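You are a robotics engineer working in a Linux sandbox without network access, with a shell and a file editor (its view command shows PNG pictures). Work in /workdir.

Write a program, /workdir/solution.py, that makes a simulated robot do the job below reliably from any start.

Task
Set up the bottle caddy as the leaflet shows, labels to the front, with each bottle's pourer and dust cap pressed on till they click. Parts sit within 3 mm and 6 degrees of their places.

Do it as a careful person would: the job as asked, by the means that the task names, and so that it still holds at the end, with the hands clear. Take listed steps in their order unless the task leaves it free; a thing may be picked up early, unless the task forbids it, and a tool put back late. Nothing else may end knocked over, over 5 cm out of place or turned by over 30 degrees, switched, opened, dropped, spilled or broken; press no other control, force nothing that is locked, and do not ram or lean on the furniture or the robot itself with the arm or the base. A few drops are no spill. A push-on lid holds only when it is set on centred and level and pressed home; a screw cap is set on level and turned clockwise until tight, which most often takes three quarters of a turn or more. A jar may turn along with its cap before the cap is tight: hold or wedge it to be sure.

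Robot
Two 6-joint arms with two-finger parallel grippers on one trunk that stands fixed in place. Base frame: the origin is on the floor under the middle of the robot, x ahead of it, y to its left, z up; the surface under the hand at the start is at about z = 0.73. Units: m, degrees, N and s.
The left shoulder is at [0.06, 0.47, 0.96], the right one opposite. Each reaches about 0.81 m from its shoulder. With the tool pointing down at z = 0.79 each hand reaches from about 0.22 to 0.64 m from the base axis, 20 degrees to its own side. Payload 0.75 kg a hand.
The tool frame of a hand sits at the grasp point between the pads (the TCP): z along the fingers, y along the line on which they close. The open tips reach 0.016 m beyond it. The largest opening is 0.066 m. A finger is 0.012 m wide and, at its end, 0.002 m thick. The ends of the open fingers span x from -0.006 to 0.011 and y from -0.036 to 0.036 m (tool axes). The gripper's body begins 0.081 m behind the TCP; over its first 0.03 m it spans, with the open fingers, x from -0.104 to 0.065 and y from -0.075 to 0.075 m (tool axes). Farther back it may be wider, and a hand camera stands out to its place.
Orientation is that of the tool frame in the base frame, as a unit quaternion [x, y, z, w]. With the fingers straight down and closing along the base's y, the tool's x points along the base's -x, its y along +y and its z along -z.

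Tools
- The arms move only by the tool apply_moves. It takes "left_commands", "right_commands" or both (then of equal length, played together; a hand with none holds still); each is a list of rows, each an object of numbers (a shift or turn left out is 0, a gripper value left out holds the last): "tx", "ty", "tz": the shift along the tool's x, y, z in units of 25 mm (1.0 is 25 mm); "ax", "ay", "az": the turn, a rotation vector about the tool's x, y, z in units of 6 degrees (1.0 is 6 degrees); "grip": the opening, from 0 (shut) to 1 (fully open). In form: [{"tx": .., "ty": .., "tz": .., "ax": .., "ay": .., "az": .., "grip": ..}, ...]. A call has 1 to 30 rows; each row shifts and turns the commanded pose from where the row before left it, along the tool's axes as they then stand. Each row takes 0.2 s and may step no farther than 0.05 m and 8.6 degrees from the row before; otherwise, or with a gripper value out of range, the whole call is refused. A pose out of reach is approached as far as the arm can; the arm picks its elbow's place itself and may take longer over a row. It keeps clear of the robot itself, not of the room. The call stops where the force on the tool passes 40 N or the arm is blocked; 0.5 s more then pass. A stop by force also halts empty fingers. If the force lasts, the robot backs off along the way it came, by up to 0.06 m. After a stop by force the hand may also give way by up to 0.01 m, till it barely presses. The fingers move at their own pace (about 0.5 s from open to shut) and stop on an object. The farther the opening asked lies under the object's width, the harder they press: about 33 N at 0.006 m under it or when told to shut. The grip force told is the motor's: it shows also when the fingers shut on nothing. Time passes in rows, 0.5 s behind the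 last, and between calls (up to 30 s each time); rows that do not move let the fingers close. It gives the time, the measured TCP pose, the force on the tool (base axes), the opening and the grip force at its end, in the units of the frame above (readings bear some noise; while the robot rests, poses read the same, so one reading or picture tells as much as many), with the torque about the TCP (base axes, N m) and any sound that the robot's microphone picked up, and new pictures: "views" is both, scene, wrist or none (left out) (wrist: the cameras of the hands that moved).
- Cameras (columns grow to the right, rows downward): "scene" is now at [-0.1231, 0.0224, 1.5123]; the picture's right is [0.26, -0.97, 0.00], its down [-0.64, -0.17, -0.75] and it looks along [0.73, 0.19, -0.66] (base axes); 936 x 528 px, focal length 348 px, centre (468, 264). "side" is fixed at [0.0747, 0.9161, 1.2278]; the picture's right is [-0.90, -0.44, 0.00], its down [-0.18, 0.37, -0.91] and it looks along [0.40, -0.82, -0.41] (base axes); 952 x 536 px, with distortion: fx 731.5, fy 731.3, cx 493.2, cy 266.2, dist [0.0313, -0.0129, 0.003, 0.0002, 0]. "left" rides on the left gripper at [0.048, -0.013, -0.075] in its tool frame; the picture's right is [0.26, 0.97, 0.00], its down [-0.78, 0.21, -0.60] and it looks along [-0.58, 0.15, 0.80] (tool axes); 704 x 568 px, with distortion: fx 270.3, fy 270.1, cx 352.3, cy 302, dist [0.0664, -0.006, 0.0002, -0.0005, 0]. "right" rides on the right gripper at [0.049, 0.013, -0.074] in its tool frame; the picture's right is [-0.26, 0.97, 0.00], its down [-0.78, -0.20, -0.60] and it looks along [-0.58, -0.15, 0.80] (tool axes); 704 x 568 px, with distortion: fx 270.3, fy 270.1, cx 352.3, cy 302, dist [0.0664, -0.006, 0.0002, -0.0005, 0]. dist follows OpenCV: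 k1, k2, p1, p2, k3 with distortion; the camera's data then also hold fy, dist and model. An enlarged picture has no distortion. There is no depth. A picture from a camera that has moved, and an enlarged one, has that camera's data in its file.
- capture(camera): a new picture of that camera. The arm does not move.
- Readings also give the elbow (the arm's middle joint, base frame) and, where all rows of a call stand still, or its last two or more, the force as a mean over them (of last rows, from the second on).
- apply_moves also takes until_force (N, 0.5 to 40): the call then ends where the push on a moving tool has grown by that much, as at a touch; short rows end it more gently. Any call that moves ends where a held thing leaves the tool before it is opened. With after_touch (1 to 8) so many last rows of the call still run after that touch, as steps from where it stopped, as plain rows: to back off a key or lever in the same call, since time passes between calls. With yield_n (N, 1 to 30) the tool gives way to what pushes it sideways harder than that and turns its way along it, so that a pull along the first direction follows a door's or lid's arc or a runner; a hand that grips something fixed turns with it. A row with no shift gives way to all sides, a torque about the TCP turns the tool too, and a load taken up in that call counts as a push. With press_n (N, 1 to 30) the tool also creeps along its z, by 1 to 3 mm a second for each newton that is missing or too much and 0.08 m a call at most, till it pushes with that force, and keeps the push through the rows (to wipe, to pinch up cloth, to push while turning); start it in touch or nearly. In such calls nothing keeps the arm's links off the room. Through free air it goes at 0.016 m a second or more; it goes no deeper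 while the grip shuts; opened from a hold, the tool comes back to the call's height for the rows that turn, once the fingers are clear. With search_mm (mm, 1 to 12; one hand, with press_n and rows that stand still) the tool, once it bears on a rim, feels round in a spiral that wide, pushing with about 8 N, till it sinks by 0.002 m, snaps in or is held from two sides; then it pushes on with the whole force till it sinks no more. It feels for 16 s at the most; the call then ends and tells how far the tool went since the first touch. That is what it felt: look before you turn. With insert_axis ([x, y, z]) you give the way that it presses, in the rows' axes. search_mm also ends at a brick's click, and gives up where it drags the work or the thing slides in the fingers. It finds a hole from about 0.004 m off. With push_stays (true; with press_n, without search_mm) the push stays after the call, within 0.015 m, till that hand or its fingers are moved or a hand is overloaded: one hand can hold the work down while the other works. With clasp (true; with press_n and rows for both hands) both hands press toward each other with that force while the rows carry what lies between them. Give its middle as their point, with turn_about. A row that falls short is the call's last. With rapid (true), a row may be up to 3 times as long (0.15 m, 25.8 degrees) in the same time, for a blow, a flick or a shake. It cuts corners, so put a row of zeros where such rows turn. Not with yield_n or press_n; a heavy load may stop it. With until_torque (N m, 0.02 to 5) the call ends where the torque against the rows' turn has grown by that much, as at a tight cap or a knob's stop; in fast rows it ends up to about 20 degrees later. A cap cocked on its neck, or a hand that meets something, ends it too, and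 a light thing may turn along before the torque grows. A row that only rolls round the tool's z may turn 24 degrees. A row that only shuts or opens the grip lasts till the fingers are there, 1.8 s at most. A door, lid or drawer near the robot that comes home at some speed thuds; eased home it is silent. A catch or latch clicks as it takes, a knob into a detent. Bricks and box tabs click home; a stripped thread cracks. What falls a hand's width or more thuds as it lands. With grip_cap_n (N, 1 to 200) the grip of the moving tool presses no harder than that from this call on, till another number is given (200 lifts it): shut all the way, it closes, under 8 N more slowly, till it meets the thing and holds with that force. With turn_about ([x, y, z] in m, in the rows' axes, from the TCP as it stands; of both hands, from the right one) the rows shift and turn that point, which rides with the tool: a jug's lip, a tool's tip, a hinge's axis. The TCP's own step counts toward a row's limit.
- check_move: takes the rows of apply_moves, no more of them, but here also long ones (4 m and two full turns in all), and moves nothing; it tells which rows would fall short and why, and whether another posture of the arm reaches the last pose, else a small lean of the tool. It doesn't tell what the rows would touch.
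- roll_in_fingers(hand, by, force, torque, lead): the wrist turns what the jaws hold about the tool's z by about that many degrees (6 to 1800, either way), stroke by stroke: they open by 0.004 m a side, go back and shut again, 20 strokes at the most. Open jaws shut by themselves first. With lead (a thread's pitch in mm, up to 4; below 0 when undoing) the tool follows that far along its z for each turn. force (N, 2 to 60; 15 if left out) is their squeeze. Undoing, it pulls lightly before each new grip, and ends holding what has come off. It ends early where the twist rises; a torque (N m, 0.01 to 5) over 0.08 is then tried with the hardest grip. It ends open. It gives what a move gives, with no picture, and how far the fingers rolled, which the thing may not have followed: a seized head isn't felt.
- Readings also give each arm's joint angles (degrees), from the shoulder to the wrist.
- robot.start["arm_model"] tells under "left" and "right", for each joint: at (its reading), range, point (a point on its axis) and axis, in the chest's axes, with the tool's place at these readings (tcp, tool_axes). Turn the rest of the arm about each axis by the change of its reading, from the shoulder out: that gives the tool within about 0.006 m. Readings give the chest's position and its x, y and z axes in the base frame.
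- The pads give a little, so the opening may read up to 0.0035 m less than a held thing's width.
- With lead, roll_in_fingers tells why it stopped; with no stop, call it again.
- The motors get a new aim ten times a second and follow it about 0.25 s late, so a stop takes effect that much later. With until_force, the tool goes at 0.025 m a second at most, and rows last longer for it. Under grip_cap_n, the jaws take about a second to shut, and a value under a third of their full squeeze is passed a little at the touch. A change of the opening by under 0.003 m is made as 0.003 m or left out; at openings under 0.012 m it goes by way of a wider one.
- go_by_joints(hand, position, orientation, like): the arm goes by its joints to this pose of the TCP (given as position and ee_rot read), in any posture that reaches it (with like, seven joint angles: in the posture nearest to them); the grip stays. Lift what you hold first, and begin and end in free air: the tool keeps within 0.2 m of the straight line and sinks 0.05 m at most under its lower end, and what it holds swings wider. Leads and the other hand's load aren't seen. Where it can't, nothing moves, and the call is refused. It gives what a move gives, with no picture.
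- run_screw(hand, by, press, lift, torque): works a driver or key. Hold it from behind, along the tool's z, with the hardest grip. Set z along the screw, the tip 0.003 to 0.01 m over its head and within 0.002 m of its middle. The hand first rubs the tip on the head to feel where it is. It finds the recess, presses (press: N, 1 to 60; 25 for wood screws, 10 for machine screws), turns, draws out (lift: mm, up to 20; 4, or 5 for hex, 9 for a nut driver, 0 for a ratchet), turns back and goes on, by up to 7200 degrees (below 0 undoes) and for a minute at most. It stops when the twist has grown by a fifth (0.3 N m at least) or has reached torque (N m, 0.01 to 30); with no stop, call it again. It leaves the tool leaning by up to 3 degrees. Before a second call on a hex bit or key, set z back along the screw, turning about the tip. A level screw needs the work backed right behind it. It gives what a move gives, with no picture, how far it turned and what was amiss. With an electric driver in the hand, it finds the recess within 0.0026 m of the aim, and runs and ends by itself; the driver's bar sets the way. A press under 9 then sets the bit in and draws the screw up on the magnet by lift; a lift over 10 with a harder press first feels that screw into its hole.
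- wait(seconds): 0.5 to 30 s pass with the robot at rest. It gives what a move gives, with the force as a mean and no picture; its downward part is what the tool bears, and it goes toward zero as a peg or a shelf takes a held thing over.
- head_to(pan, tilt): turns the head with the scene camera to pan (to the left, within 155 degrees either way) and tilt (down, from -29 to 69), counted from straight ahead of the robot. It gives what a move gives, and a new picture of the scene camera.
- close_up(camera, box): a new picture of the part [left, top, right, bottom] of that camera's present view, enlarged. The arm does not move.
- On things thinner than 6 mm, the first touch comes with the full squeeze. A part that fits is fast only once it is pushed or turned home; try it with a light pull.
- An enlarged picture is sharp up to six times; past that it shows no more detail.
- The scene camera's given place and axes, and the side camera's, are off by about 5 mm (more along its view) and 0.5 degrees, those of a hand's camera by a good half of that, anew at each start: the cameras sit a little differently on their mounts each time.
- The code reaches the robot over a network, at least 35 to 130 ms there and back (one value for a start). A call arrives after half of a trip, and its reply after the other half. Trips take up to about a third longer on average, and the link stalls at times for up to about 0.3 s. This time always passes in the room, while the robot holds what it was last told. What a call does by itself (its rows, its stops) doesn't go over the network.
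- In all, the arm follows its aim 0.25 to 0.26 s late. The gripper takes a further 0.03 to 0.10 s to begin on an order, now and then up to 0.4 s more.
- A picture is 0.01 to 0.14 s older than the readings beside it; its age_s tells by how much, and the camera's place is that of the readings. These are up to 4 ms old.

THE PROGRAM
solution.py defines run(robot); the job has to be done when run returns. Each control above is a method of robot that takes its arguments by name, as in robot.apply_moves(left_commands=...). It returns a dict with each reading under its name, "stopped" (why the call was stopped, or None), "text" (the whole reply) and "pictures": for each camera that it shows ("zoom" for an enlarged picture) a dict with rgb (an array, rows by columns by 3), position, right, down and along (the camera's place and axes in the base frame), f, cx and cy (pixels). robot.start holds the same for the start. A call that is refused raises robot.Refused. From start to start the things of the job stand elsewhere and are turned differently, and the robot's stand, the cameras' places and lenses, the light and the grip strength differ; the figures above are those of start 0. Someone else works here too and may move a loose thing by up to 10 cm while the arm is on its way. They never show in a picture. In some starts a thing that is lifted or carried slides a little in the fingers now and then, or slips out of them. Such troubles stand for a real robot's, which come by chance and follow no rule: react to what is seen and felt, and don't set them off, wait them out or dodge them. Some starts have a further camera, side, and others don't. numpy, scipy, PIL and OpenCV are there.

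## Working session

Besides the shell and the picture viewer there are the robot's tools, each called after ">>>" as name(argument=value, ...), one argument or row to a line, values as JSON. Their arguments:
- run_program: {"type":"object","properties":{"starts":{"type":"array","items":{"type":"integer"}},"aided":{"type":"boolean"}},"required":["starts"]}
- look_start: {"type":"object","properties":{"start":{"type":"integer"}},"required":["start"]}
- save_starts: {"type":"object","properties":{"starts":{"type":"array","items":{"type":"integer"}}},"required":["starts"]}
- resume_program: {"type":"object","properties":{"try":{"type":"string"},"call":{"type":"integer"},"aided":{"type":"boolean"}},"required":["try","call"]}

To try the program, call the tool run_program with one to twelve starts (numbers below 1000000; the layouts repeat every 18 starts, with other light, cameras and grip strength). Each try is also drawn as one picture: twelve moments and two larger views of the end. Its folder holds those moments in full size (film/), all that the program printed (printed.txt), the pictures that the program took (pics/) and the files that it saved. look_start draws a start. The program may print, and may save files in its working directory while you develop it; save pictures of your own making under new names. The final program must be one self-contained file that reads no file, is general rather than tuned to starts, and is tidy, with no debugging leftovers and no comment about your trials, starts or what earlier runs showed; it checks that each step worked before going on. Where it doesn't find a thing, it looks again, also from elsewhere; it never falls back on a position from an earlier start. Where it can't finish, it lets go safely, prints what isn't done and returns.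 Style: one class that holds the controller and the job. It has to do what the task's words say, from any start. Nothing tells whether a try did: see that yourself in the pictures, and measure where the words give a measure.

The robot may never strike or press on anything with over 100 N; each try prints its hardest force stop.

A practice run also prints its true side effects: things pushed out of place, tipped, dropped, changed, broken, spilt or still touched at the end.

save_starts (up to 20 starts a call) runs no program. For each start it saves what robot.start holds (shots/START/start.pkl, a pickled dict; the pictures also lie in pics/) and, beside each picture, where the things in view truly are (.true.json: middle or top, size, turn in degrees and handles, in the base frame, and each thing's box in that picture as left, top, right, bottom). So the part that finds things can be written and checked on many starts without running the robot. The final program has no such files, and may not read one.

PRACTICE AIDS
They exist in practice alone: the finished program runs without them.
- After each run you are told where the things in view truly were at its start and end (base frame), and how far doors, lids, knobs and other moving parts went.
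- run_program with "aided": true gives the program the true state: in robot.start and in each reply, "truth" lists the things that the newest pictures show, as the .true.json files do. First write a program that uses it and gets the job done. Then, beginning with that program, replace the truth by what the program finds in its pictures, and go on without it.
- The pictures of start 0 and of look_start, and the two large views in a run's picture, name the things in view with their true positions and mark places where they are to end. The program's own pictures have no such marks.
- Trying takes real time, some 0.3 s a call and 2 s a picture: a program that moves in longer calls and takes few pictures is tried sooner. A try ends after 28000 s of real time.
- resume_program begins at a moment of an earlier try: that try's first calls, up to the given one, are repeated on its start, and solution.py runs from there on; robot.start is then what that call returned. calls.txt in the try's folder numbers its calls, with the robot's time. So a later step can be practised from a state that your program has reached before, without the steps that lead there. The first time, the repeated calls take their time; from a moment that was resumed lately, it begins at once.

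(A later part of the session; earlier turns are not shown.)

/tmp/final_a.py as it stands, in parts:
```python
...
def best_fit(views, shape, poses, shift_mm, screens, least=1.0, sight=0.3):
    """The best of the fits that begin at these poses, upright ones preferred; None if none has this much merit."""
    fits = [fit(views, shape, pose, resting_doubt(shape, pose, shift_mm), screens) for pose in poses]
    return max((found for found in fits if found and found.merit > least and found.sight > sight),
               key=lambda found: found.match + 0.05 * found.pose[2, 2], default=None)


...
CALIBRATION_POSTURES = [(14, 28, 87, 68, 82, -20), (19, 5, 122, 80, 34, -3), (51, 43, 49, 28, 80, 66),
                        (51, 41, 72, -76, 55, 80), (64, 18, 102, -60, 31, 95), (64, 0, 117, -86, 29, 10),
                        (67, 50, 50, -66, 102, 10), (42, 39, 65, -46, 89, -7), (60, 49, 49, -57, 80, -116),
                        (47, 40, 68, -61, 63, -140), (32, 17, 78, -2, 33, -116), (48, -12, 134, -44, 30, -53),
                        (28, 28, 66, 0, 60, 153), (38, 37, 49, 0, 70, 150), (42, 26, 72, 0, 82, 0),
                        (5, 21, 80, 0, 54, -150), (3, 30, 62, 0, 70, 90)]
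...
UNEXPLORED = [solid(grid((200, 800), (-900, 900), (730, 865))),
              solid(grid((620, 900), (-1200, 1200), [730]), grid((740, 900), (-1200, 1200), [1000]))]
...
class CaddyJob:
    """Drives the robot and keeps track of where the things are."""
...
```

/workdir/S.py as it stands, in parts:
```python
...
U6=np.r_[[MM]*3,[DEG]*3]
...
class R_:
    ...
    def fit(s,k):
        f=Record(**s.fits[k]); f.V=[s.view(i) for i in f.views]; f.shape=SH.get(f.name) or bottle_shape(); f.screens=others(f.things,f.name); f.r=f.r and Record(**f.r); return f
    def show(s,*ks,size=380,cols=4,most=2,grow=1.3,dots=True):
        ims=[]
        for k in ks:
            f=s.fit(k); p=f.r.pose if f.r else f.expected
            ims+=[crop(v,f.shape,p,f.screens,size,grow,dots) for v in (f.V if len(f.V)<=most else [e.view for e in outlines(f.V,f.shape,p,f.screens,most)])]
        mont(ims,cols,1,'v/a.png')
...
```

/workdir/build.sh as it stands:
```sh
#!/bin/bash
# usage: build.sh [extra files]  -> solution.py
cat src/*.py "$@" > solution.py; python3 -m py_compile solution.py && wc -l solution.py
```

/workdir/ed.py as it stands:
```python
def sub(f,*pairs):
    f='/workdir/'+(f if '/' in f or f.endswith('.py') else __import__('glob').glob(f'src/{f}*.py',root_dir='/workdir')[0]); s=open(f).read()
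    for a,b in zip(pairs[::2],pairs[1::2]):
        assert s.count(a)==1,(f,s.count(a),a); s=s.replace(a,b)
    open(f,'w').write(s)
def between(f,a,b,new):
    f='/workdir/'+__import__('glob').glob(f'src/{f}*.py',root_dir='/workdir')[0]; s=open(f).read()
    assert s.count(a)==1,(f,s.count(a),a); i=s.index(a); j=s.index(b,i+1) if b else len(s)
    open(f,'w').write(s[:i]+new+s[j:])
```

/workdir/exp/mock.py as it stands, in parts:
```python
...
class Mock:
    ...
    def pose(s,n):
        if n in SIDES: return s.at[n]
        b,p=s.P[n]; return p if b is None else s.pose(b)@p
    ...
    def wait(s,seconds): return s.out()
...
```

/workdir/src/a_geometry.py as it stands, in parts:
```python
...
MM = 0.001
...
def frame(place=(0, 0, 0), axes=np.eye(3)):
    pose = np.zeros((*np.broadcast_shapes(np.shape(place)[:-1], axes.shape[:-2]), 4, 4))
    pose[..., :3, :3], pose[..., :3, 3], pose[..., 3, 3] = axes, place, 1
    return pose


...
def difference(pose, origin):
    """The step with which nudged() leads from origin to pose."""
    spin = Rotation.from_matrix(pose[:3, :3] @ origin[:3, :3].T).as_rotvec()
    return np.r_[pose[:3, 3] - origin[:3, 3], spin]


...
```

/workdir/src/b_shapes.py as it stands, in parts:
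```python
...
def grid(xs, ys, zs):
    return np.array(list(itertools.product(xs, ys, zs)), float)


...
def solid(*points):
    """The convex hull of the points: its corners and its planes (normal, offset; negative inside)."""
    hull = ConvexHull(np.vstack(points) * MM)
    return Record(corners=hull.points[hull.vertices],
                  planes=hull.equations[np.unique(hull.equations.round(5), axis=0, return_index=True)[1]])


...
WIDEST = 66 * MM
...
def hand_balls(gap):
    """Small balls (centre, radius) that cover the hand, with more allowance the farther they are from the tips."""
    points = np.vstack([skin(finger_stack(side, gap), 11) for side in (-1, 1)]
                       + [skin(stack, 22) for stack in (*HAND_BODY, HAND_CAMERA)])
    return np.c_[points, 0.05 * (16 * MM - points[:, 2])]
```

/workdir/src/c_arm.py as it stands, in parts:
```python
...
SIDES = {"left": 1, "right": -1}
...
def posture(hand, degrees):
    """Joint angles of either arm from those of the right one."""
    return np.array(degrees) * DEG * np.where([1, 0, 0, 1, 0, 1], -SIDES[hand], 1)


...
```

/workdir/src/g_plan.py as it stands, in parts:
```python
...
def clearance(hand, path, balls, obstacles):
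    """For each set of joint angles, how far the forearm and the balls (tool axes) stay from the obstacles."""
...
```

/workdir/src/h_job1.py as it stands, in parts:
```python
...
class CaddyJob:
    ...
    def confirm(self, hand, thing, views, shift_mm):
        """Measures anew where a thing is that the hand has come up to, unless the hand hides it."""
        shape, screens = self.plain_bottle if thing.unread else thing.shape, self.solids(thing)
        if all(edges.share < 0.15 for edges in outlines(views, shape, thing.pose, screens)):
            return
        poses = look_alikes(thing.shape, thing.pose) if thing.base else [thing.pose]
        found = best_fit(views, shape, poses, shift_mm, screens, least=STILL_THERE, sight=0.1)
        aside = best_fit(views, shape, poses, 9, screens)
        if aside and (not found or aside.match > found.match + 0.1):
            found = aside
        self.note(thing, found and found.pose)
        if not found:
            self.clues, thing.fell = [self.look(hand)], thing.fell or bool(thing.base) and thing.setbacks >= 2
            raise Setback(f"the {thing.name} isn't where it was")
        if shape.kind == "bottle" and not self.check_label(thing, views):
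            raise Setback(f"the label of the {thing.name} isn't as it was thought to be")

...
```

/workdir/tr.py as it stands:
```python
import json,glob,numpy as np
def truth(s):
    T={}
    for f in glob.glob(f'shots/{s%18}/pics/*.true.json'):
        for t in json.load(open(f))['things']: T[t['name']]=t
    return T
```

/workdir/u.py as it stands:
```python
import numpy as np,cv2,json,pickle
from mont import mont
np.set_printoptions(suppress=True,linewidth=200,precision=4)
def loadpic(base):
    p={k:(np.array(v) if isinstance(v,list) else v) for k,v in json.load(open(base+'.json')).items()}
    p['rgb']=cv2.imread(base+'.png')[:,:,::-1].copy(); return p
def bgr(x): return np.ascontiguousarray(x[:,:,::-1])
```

View /workdir/v/a.png

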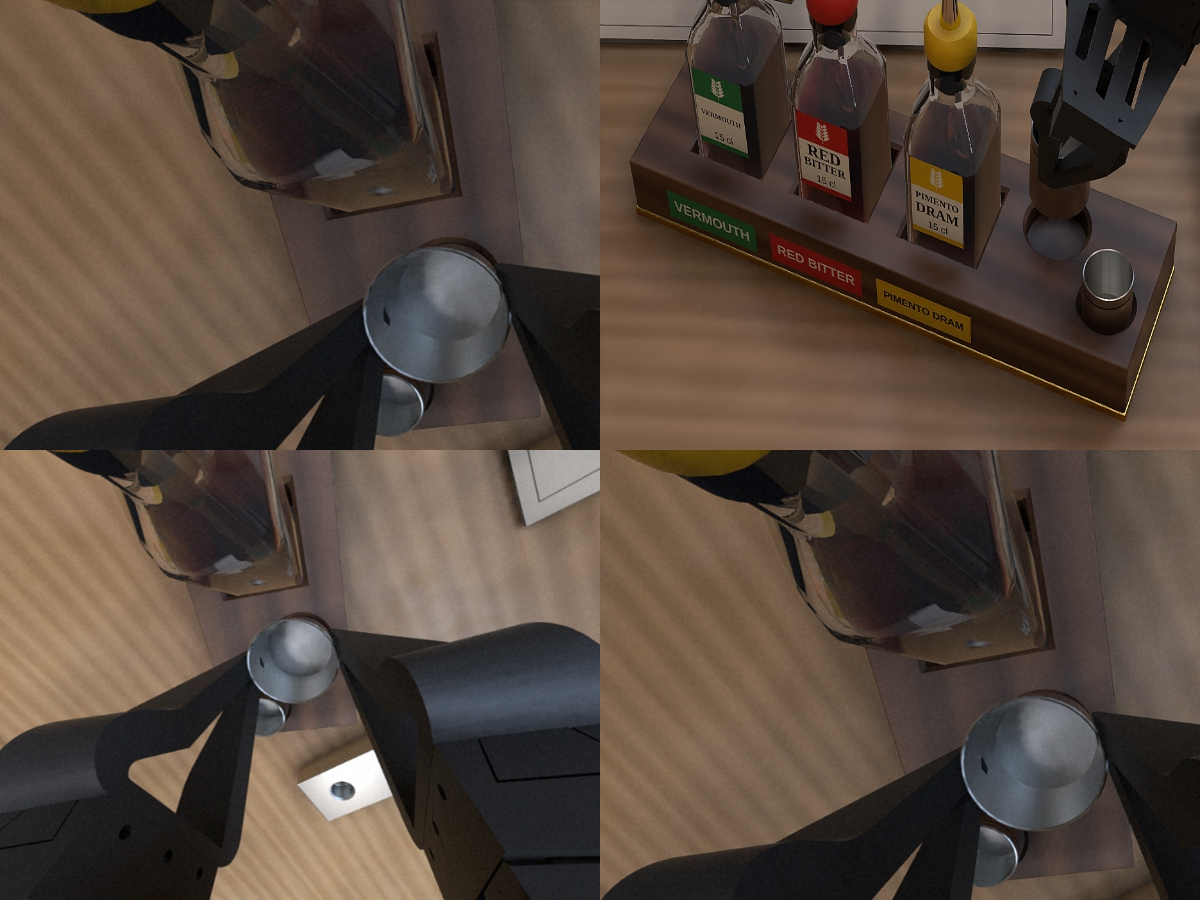

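```bash
cd /workdir && for r in 024_start205 024_start212; do grep -h " caddy" runs/$r/log.txt | tail -8 | cut -c1-140; done; grep -h -E "(line_up|inspect) caddy" runs/02[0-4]_*/log.txt | awk '{for(i=1;i<=NF;i++){if($i=="m")m=$(i+1); if($i=="t")t=$(i+1); if($i=="s")s=$(i+1)}; print m,t,s}' > /tmp/c.txt; wc -l /tmp/c.txt; sort -n -k1 /tmp/c.txt | head -6 | tr '\n' ';'; echo; sort -n -k2 /tmp/c.txt | head -30 | tr '\n' ';'; echo; grep -l "caddy isn't" runs/0*/printed.txt
```

```text
 611   984  fit#428 line_up caddy [-0.7 0.3 0.0 -0.0 0.0 -0.0] m 0.43 t 0.97 s 0.59 true-fit [1.8 5.2 0.9] yaw 0 tilt 0
 611   984  fit#429 line_up caddy [-0.8 0.3 0.3 -0.0 0.0 -0.1] m 0.47 t 0.97 s 0.60 true-fit [2.0 5.2 0.7] yaw 0 tilt 0
 632  1006  fit#430 inspect caddy [0.0 -0.1 0.3 -0.0 0.0 -0.1] m 0.51 t 0.98 s 0.57 true-fit [1.8 5.3 0.6] yaw 0 tilt 0
 632  1006  fit#431 inspect caddy [0.0 -0.1 0.3 -0.0 0.0 -0.1] m 0.51 t 0.98 s 0.57 true-fit [1.8 5.3 0.6] yaw 0 tilt 0
 654  1050  fit#453 line_up caddy [-0.6 -0.7 0.2 -0.0 0.0 0.1] m 0.34 t 0.93 s 0.61 true-fit [2.5 5.9 0.4] yaw 0 tilt 0
 654  1050  fit#454 line_up caddy [-0.8 -0.7 0.2 -0.0 0.0 0.1] m 0.32 t 0.93 s 0.61 true-fit [2.6 6.0 0.4] yaw 0 tilt 0
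 670  1067  fit#455 inspect caddy [-0.0 0.0 0.1 -0.0 0.0 -0.0] m 0.40 t 0.92 s 0.61 true-fit [2.5 5.9 0.3] yaw 0 tilt 0
 670  1067  fit#456 inspect caddy [-0.0 0.0 0.1 -0.0 0.0 -0.0] m 0.40 t 0.92 s 0.61 true-fit [2.5 5.9 0.3] yaw 0 tilt 0
 565  1014  fit#442 line_up caddy [-0.3 -0.1 0.1 0.0 0.0 -0.0] m 0.65 t 0.97 s 0.62 true-fit [0.1 1.1 0.8] yaw -0 tilt 0
 565  1014  fit#443 line_up caddy [-0.4 -0.1 0.1 0.0 0.0 -0.0] m 0.64 t 0.97 s 0.62 true-fit [0.1 1.1 0.8] yaw -0 tilt 0
 581  1032  fit#444 inspect caddy [-0.0 0.2 0.0 0.0 0.0 -0.0] m 0.63 t 0.92 s 0.61 true-fit [0.1 0.9 0.7] yaw -0 tilt 0
 581  1032  fit#445 inspect caddy [-0.0 0.2 0.1 0.0 0.0 0.0] m 0.63 t 0.92 s 0.61 true-fit [0.1 0.9 0.7] yaw -0 tilt 0
 631  1114  fit#488 line_up caddy [-0.7 0.0 0.0 0.0 0.0 0.0] m 0.41 t 0.92 s 0.65 true-fit [0.7 0.9 0.7] yaw -1 tilt 0
 631  1114  fit#489 line_up caddy [-0.7 0.0 0.0 0.0 0.0 0.0] m 0.40 t 0.92 s 0.65 true-fit [0.8 0.9 0.7] yaw -1 tilt 0
 653  1139  fit#490 inspect caddy [-0.3 0.0 0.1 -0.0 0.0 0.1] m 0.42 t 0.91 s 0.64 true-fit [1.0 0.9 0.7] yaw -1 tilt 0
 653  1139  fit#491 inspect caddy [-0.3 0.0 0.1 -0.0 0.0 0.1] m 0.42 t 0.91 s 0.64 true-fit [1.1 0.8 0.6] yaw -1 tilt 0
666 /tmp/c.txt
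0.32 0.93 0.61;0.34 0.93 0.61;0.36 0.98 0.79;0.37 0.92 0.65;0.37 0.98 0.79;0.38 0.91 0.54;
0.65 0.86 0.55;0.66 0.86 0.55;0.74 0.86 0.45;0.75 0.86 0.45;0.59 0.87 0.62;0.60 0.87 0.63;0.62 0.87 0.66;0.66 0.87 0.73;0.70 0.87 0.91;0.60 0.88 0.92;0.61 0.88 0.92;0.63 0.88 0.64;0.63 0.88 0.64;0.67 0.88 0.42;0.67 0.88 0.42;0.70 0.88 0.44;0.70 0.88 0.44;0.70 0.88 0.91;0.59 0.89 0.53;0.61 0.89 0.44;0.62 0.89 0.44;0.64 0.89 0.65;0.65 0.89 0.65;0.66 0.89 0.61;0.66 0.89 0.61;0.70 0.89 0.63;0.70 0.89 0.70;0.71 0.89 0.62;0.71 0.89 0.70;0.56 0.90 0.64;
runs/012_start3/printed.txt
runs/015_start108/printed.txt
runs/015_start109/printed.txt
runs/015_start113/printed.txt
runs/016_start132/printed.txt
runs/019_start151/printed.txt
runs/023_start205/printed.txt
runs/023_start212/printed.txt
```

```bash
cd /workdir && cat > exp/q4.py <<'EOF'
from S import *
rng=np.random.default_rng(0)
for run,ks in(('024_start205',(453,428)),('024_start212',(488,442))):
  R=R_(run)
  for k in ks:
    f=R.fit(k)
    print(run,k,[ (v.camera,round(r.match,2),round(r.sight,2)) for v in f.V for r in [fit([v],f.shape,f.r.pose,f.doubt*1e-4,f.screens)] if r],[ (v.camera,round(r.match,2),np.round(difference(r.pose,f.r.pose)/U6,1).tolist()) for v in f.V for r in [fit([v],f.shape,f.r.pose,f.doubt,f.screens)] if r])
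    for d in (6,12,25,50):
        out=[]
        for a in np.arange(8)*np.pi/4:
            p=f.r.pose@frame(d*MM*np.array([np.cos(a),np.sin(a),0])); r=fit(f.V,f.shape,p,f.doubt,f.screens); out.append('%.2f/%.1f'%(r.match,r.tint))
        print('  ',d,*out)
R=R_('024_start205'); R.show(453,size=640,cols=2,grow=1.05)
EOF
./py exp/q4.py | sed 's/np.float64//g'
```

```text
024_start205 453 [('right', (0.59), 0.19), ('scene', (0.29), 0.61)] [('right', (0.63), [-0.4, -0.0, 0.1, -0.0, 0.0, 0.0]), ('scene', (0.74), [1.1, 0.2, -0.2, -0.0, 0.0, 0.0])]
   6 0.21/0.9 0.39/0.9 0.36/0.9 0.43/0.9 0.23/0.9 0.19/0.9 0.32/0.9 0.22/0.9
   12 0.18/0.9 0.07/1.0 0.19/1.0 0.10/1.0 0.19/0.9 0.12/1.0 0.24/0.9 0.13/1.0
   25 0.20/0.9 0.16/0.7 0.19/0.7 0.16/0.8 0.21/0.9 0.29/0.6 0.37/0.6 0.27/0.7
   50 0.23/0.8 0.09/0.6 0.20/0.6 0.08/0.6 0.19/0.9 0.14/0.7 0.12/0.5 0.12/0.7
024_start205 428 [('right', (0.56), 0.37), ('scene', (0.35), 0.59)] [('right', (0.64), [-0.3, 0.0, 0.5, -0.0, 0.0, -0.1]), ('scene', (0.76), [1.1, -0.2, -0.2, -0.0, 0.0, 0.1])]
   6 0.34/1.0 0.40/1.0 0.29/1.0 0.30/1.0 0.33/0.9 0.23/1.0 0.34/1.0 0.15/0.9
   12 0.26/1.0 0.16/0.9 0.26/0.8 0.10/0.9 0.30/0.9 0.12/1.0 0.29/1.0 0.16/1.0
   25 0.24/0.8 0.11/0.6 0.24/0.6 0.10/0.7 0.34/0.9 0.20/0.7 0.29/0.6 0.22/0.7
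   50 0.24/0.7 0.10/0.5 0.15/0.5 0.09/0.5 0.26/0.9 0.12/0.6 0.12/0.4 0.12/0.7
024_start212 488 [('right', (0.61), 0.16), ('scene', (0.36), 0.64)] [('right', (0.63), [-0.1, 0.0, -0.0, 0.0, 0.0, -0.1]), ('scene', (0.68), [0.7, -0.1, 0.0, 0.0, 0.0, -0.0])]
   6 0.18/0.9 0.41/0.9 0.45/0.9 0.34/0.9 0.43/0.9 0.29/0.9 0.41/0.9 0.32/0.9
   12 0.18/0.9 0.08/1.0 0.27/1.0 0.08/1.0 0.18/0.9 0.13/0.9 0.36/0.8 0.16/0.9
   25 0.20/0.8 0.20/0.7 0.27/0.8 0.17/0.7 0.18/0.8 0.20/0.6 0.46/0.6 0.18/0.6
   50 0.23/0.8 0.07/0.6 0.24/0.6 0.06/0.6 0.17/0.8 0.13/0.4 0.16/0.3 0.15/0.5
024_start212 442 [('right', (0.68), 0.23), ('scene', (0.65), 0.62)] [('right', (0.69), [-0.2, -0.0, 0.0, 0.0, -0.0, 0.1]), ('scene', (0.75), [0.3, 0.1, 0.0, 0.0, -0.0, -0.0])]
   6 0.51/0.9 0.54/1.0 0.67/1.0 0.67/1.0 0.53/1.0 0.42/1.0 0.43/1.0 0.30/1.0
   12 0.41/0.8 0.10/0.9 0.30/0.8 0.09/0.8 0.46/0.9 0.16/1.0 0.37/0.9 0.18/0.9
   25 0.40/0.8 0.11/0.7 0.28/0.7 0.14/0.7 0.44/0.9 0.17/0.7 0.47/0.6 0.19/0.7
   50 0.38/0.8 0.09/0.4 0.24/0.6 0.10/0.3 0.37/0.7 0.14/0.4 0.24/0.4 0.15/0.5
```

View /workdir/v/a.png

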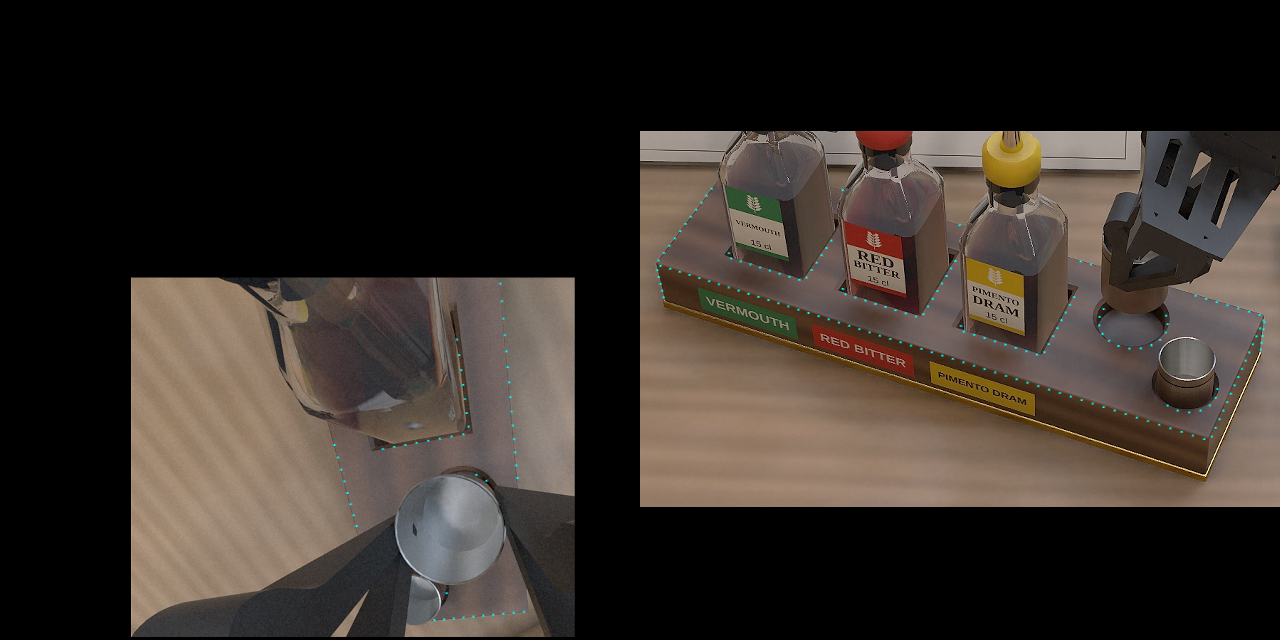

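```bash
cd /workdir && ./py - <<'EOF'
from ed import *
sub('h_','''        aside = best_fit(views, shape, poses, 9, screens)
''','''        # Cameras that disagree a little spoil the common match, though each of them sees the thing there.
        if not found and all(best_fit([view], shape, poses, shift_mm, screens, sight=0) for view in views):
            found = best_fit(views, shape, poses, shift_mm, screens, least=0, sight=0.1)
        aside = best_fit(views, shape, poses, 9, screens)
''')
EOF
cat > exp/res209.py <<'EOF'

UNEXPLORED.append(solid(grid((545,592),(-30,155),(730,935))))
for _h in SIDES: print(_h,[int(clearance(_h,[posture(_h,a)],hand_balls(WIDEST),UNEXPLORED[2:])[0]/MM) for a in CALIBRATION_POSTURES])
_work=CaddyJob.work
def work(s):
    for t in s.steps[0]+s.steps[1]+s.steps[2][1:]: t.was_seated=t.clicked=True
    _work(s)
CaddyJob.work=work
EOF
./build.sh exp/dev.py exp/res209.py; ./py -c "import solution"; tail -2 runs/023_start209/calls.txt
```

```text
2058 solution.py
left [25, 25, 25, -11, 25, 25, 25, 21, 25, -20, 25, 25, 25, 25, 25, 25, 25]
right [25, 25, 25, 5, 25, 25, 25, 25, 25, 25, 25, 25, 25, 25, 25, 25, 25]
564 968.2 s close_up
565 968.3 s close_up
```

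```bash
cd /workdir && sed -i 's/^for _h in SIDES: print.*/del CALIBRATION_POSTURES[9],CALIBRATION_POSTURES[3]/' exp/res209.py && ./build.sh exp/dev.py exp/res209.py
```

```text
2058 solution.py
```

>>> resume_program(
  try="023_start209",
  call=565,
  aided=true,
)

```text
start 209: the program crashed; ended at 968 s after 0 calls; force stops 0; side effects: none; picture: runs/025_start209/film.png
truly, at the start (base frame, m): bottle caddy middle [0.57, 0.028, 0.748], turned -88.0 degrees; square vermouth bottle middle [0.56, 0.381, 0.794], turned -64.0 degrees; square red bitter bottle middle [0.47, 0.303, 0.794], turned -76.0 degrees; square pimento dram bottle middle [0.587, 0.263, 0.794], turned -67.0 degrees; large thimble measure middle [0.468, 0.127, 0.75], turned -91.0 degrees; small thimble measure middle [0.357, 0.185, 0.745], turned -22.0 degrees; green pourer middle [0.512, -0.201, 0.774], turned -90.0 degrees; green dust cap middle [0.698, -0.239, 0.742], turned -109.0 degrees; red pourer middle [0.572, -0.201, 0.774], turned -90.0 degrees; red dust cap middle [0.632, -0.237, 0.742], turned -56.0 degrees; yellow pourer middle [0.452, -0.201, 0.774], turned -90.0 degrees; yellow dust cap middle [0.486, -0.143, 0.742], turned -66.0 degrees; pourer holder middle [0.512, -0.201, 0.742], turned -90.0 degrees
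truly, at the end (base frame, m): bottle caddy middle [0.57, 0.028, 0.748], turned -88.0 degrees; square vermouth bottle middle [0.567, 0.132, 0.804], turned -89.0 degrees; square red bitter bottle middle [0.569, 0.063, 0.804], turned -89.0 degrees; square pimento dram bottle middle [0.571, -0.008, 0.804], turned -87.0 degrees; large thimble measure middle [0.468, 0.127, 0.75], turned -91.0 degrees; small thimble measure middle [0.357, 0.185, 0.745], turned -22.0 degrees; green pourer middle [0.567, 0.132, 0.884], turned -29.0 degrees; green dust cap middle [0.76, -0.247, 0.742], turned -113.0 degrees; red pourer middle [0.569, 0.063, 0.884], turned 12.0 degrees; red dust cap middle [0.569, 0.063, 0.916], turned 31.0 degrees; yellow pourer middle [0.571, -0.008, 0.884], turned -6.0 degrees; yellow dust cap middle [0.571, -0.008, 0.916], turned 6.0 degrees; green mailer left inner wall middle [0.305, -0.673, 0.731], turned to 0.0 degrees (shut 90.0, open 0.0); green mailer left wall top middle [0.305, -0.703, 0.731], turned to 0.0 degrees (shut 90.0, open 0.0); green mailer left front ear middle [0.22, -0.739, 0.731], turned to -0.0 degrees (shut 90.0, open 0.0); green mailer left outer wall middle [0.305, -0.734, 0.731], turned to -0.0 degrees (shut 90.0, open 0.0)
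truly, parts that move: green mailer left inner wall turns from 90 (shut) to 0 (open) degrees: 0 at the start, 0 to 0 on the way, 0 at the end; green mailer left wall top turns from 90 (shut) to 0 (open) degrees: 0 at the start, 0 to 0 on the way, 0 at the end; green mailer left front ear turns from 90 (shut) to 0 (open) degrees: -0 at the start, -0 to -0 on the way, -0 at the end; green mailer left outer wall turns from 90 (shut) to 0 (open) degrees: -0 at the start, -0 to -0 on the way, -0 at the end
Traceback (most recent call last):
  File "solution.py", line 2045, in run
    t0=time.time(); j=D.job=J(Spy(robot))
                            ~^^^^^^^^^^^^
  File "solution.py", line 1201, in __init__
    self.cameras = {name: make_view(robot.start["pictures"][name], name, robot.start) for name in self.errors}
                                    ~~~~~~~~~~~~~~~~~~~~~~~^^^^^^
KeyError: 'left'
```

```bash
cd /workdir && cat >> exp/res209.py <<'EOF'
_run=run
def run(robot):
    r=robot.wait(seconds=0.5)
    robot.start={**robot.start,**r,'pictures':{c:robot.capture(camera=c)['pictures'][c] for c in('left','right','scene')}}
    _run(robot)
EOF
./build.sh exp/dev.py exp/res209.py
```

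```text
2063 solution.py
```

>>> resume_program(
  try="023_start209",
  call=565,
  aided=true,
)

```text
start 209: the program ran to its end; ended at 1518 s after 313 calls; force stops 0; side effects: none; picture: runs/026_start209/film.png
truly, at the start (base frame, m): bottle caddy middle [0.57, 0.028, 0.748], turned -88.0 degrees; square vermouth bottle middle [0.56, 0.381, 0.794], turned -64.0 degrees; square red bitter bottle middle [0.47, 0.303, 0.794], turned -76.0 degrees; square pimento dram bottle middle [0.587, 0.263, 0.794], turned -67.0 degrees; large thimble measure middle [0.468, 0.127, 0.75], turned -91.0 degrees; small thimble measure middle [0.357, 0.185, 0.745], turned -22.0 degrees; green pourer middle [0.512, -0.201, 0.774], turned -90.0 degrees; green dust cap middle [0.698, -0.239, 0.742], turned -109.0 degrees; red pourer middle [0.572, -0.201, 0.774], turned -90.0 degrees; red dust cap middle [0.632, -0.237, 0.742], turned -56.0 degrees; yellow pourer middle [0.452, -0.201, 0.774], turned -90.0 degrees; yellow dust cap middle [0.486, -0.143, 0.742], turned -66.0 degrees; pourer holder middle [0.512, -0.201, 0.742], turned -90.0 degrees
truly, at the end (base frame, m): bottle caddy middle [0.57, 0.028, 0.748], turned -88.0 degrees; square vermouth bottle middle [0.566, 0.134, 0.804], turned -88.0 degrees; square red bitter bottle middle [0.569, 0.063, 0.804], turned -89.0 degrees; square pimento dram bottle middle [0.571, -0.007, 0.804], turned -87.0 degrees; large thimble measure middle [0.59, -0.066, 0.774], turned -154.0 degrees; small thimble measure middle [0.559, -0.11, 0.769], turned -71.0 degrees; green pourer middle [0.566, 0.134, 0.884], turned -29.0 degrees; green dust cap middle [0.566, 0.134, 0.916], turned -21.0 degrees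; red pourer middle [0.569, 0.063, 0.884], turned 12.0 degrees; red dust cap middle [0.569, 0.063, 0.916], turned 31.0 degrees; yellow pourer middle [0.571, -0.007, 0.884], turned -6.0 degrees; yellow dust cap middle [0.571, -0.007, 0.916], turned 6.0 degrees; green mailer left inner wall middle [0.305, -0.673, 0.731], turned to 0.0 degrees (shut 90.0, open 0.0); green mailer left wall top middle [0.305, -0.703, 0.731], turned to 0.0 degrees (shut 90.0, open 0.0); green mailer left front ear middle [0.22, -0.739, 0.731], turned to -0.0 degrees (shut 90.0, open 0.0); green mailer left outer wall middle [0.305, -0.734, 0.731], turned to -0.0 degrees (shut 90.0, open 0.0)
truly, parts that move: green mailer left inner wall turns from 90 (shut) to 0 (open) degrees: 0 at the start, 0 to 0 on the way, 0 at the end; green mailer left wall top turns from 90 (shut) to 0 (open) degrees: 0 at the start, 0 to 0 on the way, 0 at the end; green mailer left front ear turns from 90 (shut) to 0 (open) degrees: -0 at the start, -0 to -0 on the way, -0 at the end; green mailer left outer wall turns from 90 (shut) to 0 (open) degrees: -0 at the start, -0 to -0 on the way, -0 at the end
The caddy is set up.
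calls 309 sim 1517.2 real 404 cpu 62
```

```bash
cd /workdir && sed -n 12,40p runs/026_start209/log.txt | cut -c1-150
```

```text
  82  1154 find green cap #..65 1 [763.2 -254.1 729.8] tilt 0 m 0.53 t 0.98  TRUE [-3.2 7.1 0.2] tilt 0 age 0
  82  1154 find red cap #..66 1 [571.7 58.3 905.5] tilt 0 m 0.63 t 0.99  TRUE [-2.7 4.7 -1.5] tilt 0 age 0
  82  1154 find yellow cap #..67 1 [572.8 -12.2 905.5] tilt 0 m 0.65 t 0.99  TRUE [-1.8 4.2 -1.5] tilt 0 age 0
  85  1154 pick green cap
  90  1203  fit#81 pick green cap [1.7 0.5 0.4 0.0 -0.0 -0.1] m 0.66 t 0.93 s 1.00 true-fit [-5.0 6.6 -0.2] yaw -0 tilt 0
  90  1203  fit#82 pick green cap [1.7 0.5 0.4 0.0 -0.0 4.7] m 0.64 t 0.94 s 1.00 true-fit [-4.9 6.6 -0.2] yaw -0 tilt 0
  93  1207  settle 3 [0.5 -0.8 1.0] [-1.0 -0.2 0.4] tilt 50 q3 45
  96  1210  settle 3 [0.2 0.5 1.0] [-0.2 0.2 -0.1] tilt 50 q3 44
  97  1211  shut 13.90 32.90
  98  1214 set_down right
 102  1222  fit#83 check_hold green cap [0.3 0.1 0.0 0.1 -0.2 0.0] m 0.22 t 0.93 s 0.79 true-fit [-1.7 0.2 2.3] yaw -0 tilt 0
 102  1222  fit#84 check_hold green cap [-0.2 1.5 1.5 0.2 -0.3 0.0] m 0.36 t 0.78 s 0.75 true-fit [-1.2 -1.2 0.8] yaw -0 tilt 0
 102  1222  fit#85 check_hold green cap [1.1 -2.3 3.3 -0.3 -0.3 0.2] m 0.62 t 0.95 s 0.78 true-fit [-2.4 2.5 -0.9] yaw -0 tilt 0
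 103  1224  settle 1 [-0.7 0.1 0.6] [-0.1 0.1 0.1] tilt 50 q3 79
 104  1226  settle 1 [-0.9 0.6 0.3] [-0.0 0.1 -0.1] tilt 50 q3 79
 105  1227  land [-0.4 0.9 0.9] F [-10.4 -11.9 7.7] gap 13.90
 106  1228  land [0.6 2.1 0.8] F [-9.6 -10.9 8.6] gap 13.90
 107  1229  land [1.0 2.9 1.0] F [-7.1 -8.3 9.7] gap 13.90
 108  1230  land [1.4 3.7 0.6] F [-11.0 -11.9 12.5] gap 13.90
 113  1235  fit#86 set_down green cap [1.4 3.6 0.4 0.0 -0.0 -4.8] m 0.58 t 0.98 s 1.00 true-fit [-2.4 3.4 -0.4] yaw -0 tilt 0
 113  1235  fit#87 set_down green cap [1.4 3.7 0.4 0.0 -0.0 1.1] m 0.59 t 0.98 s 1.00 true-fit [-2.4 3.3 -0.4] yaw -0 tilt 0
 118  1244 pick green cap
 123  1254  fit#102 pick green cap [0.9 -1.3 -0.7 -0.0 -0.0 11.6] m 0.69 t 0.87 s 1.00 true-fit [-3.4 4.7 0.3] yaw -0 tilt 0
 123  1254  fit#103 pick green cap [1.0 -1.3 -0.7 -0.0 -0.0 12.9] m 0.69 t 0.87 s 1.00 true-fit [-3.4 4.7 0.3] yaw -0 tilt 0
 124  1256  settle 1 [-0.5 -0.7 -0.0] [-0.1 -0.1 -0.2] tilt 27 q3 83
 131  1264  settle 7 [0.2 0.2 0.6] [0.4 0.1 0.4] tilt 27 q3 82
 132  1265  shut 13.70 33.00
 133  1268 insert left
 136  1273  fit#104 check_hold green cap [0.2 -0.1 -0.4 -0.1 -0.1 0.0] m 0.78 t 0.73 s 0.66 true-fit [-3.6 4.5 -0.4] yaw -0 tilt 0
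```

```bash
cd /workdir && ./build.sh && timeout 550 ./py exp/mock.py "range(1,18,4)" 3 0.1 2>&1 | tail -6 | cut -c1-100; ./build.sh; md5sum solution.py; cp solution.py /tmp/final_b.py; grep -c -E "pickle|truth|open\(" solution.py
```

```text
1969 solution.py
1 BAD 6 155 calls 12 setbacks ['stop', 'drop yellow bottle', 'move red bottle', 'slide red bottle', 
5 OK 450 calls 9 setbacks 18 faults 23 s
9 OK 347 calls 4 setbacks 10 faults 22 s
13 OK 411 calls 10 setbacks 21 faults 30 s
17 OK 445 calls 6 setbacks 16 faults 31 s
{'bottle': (1059, array([  66.,   86.,  193.,  217.])), 'pourer': (588, array([ 106.,  151.,  194., 
1969 solution.py
6fdc990f689cdc723d2ca2b93bbf3ffb  solution.py
0
```

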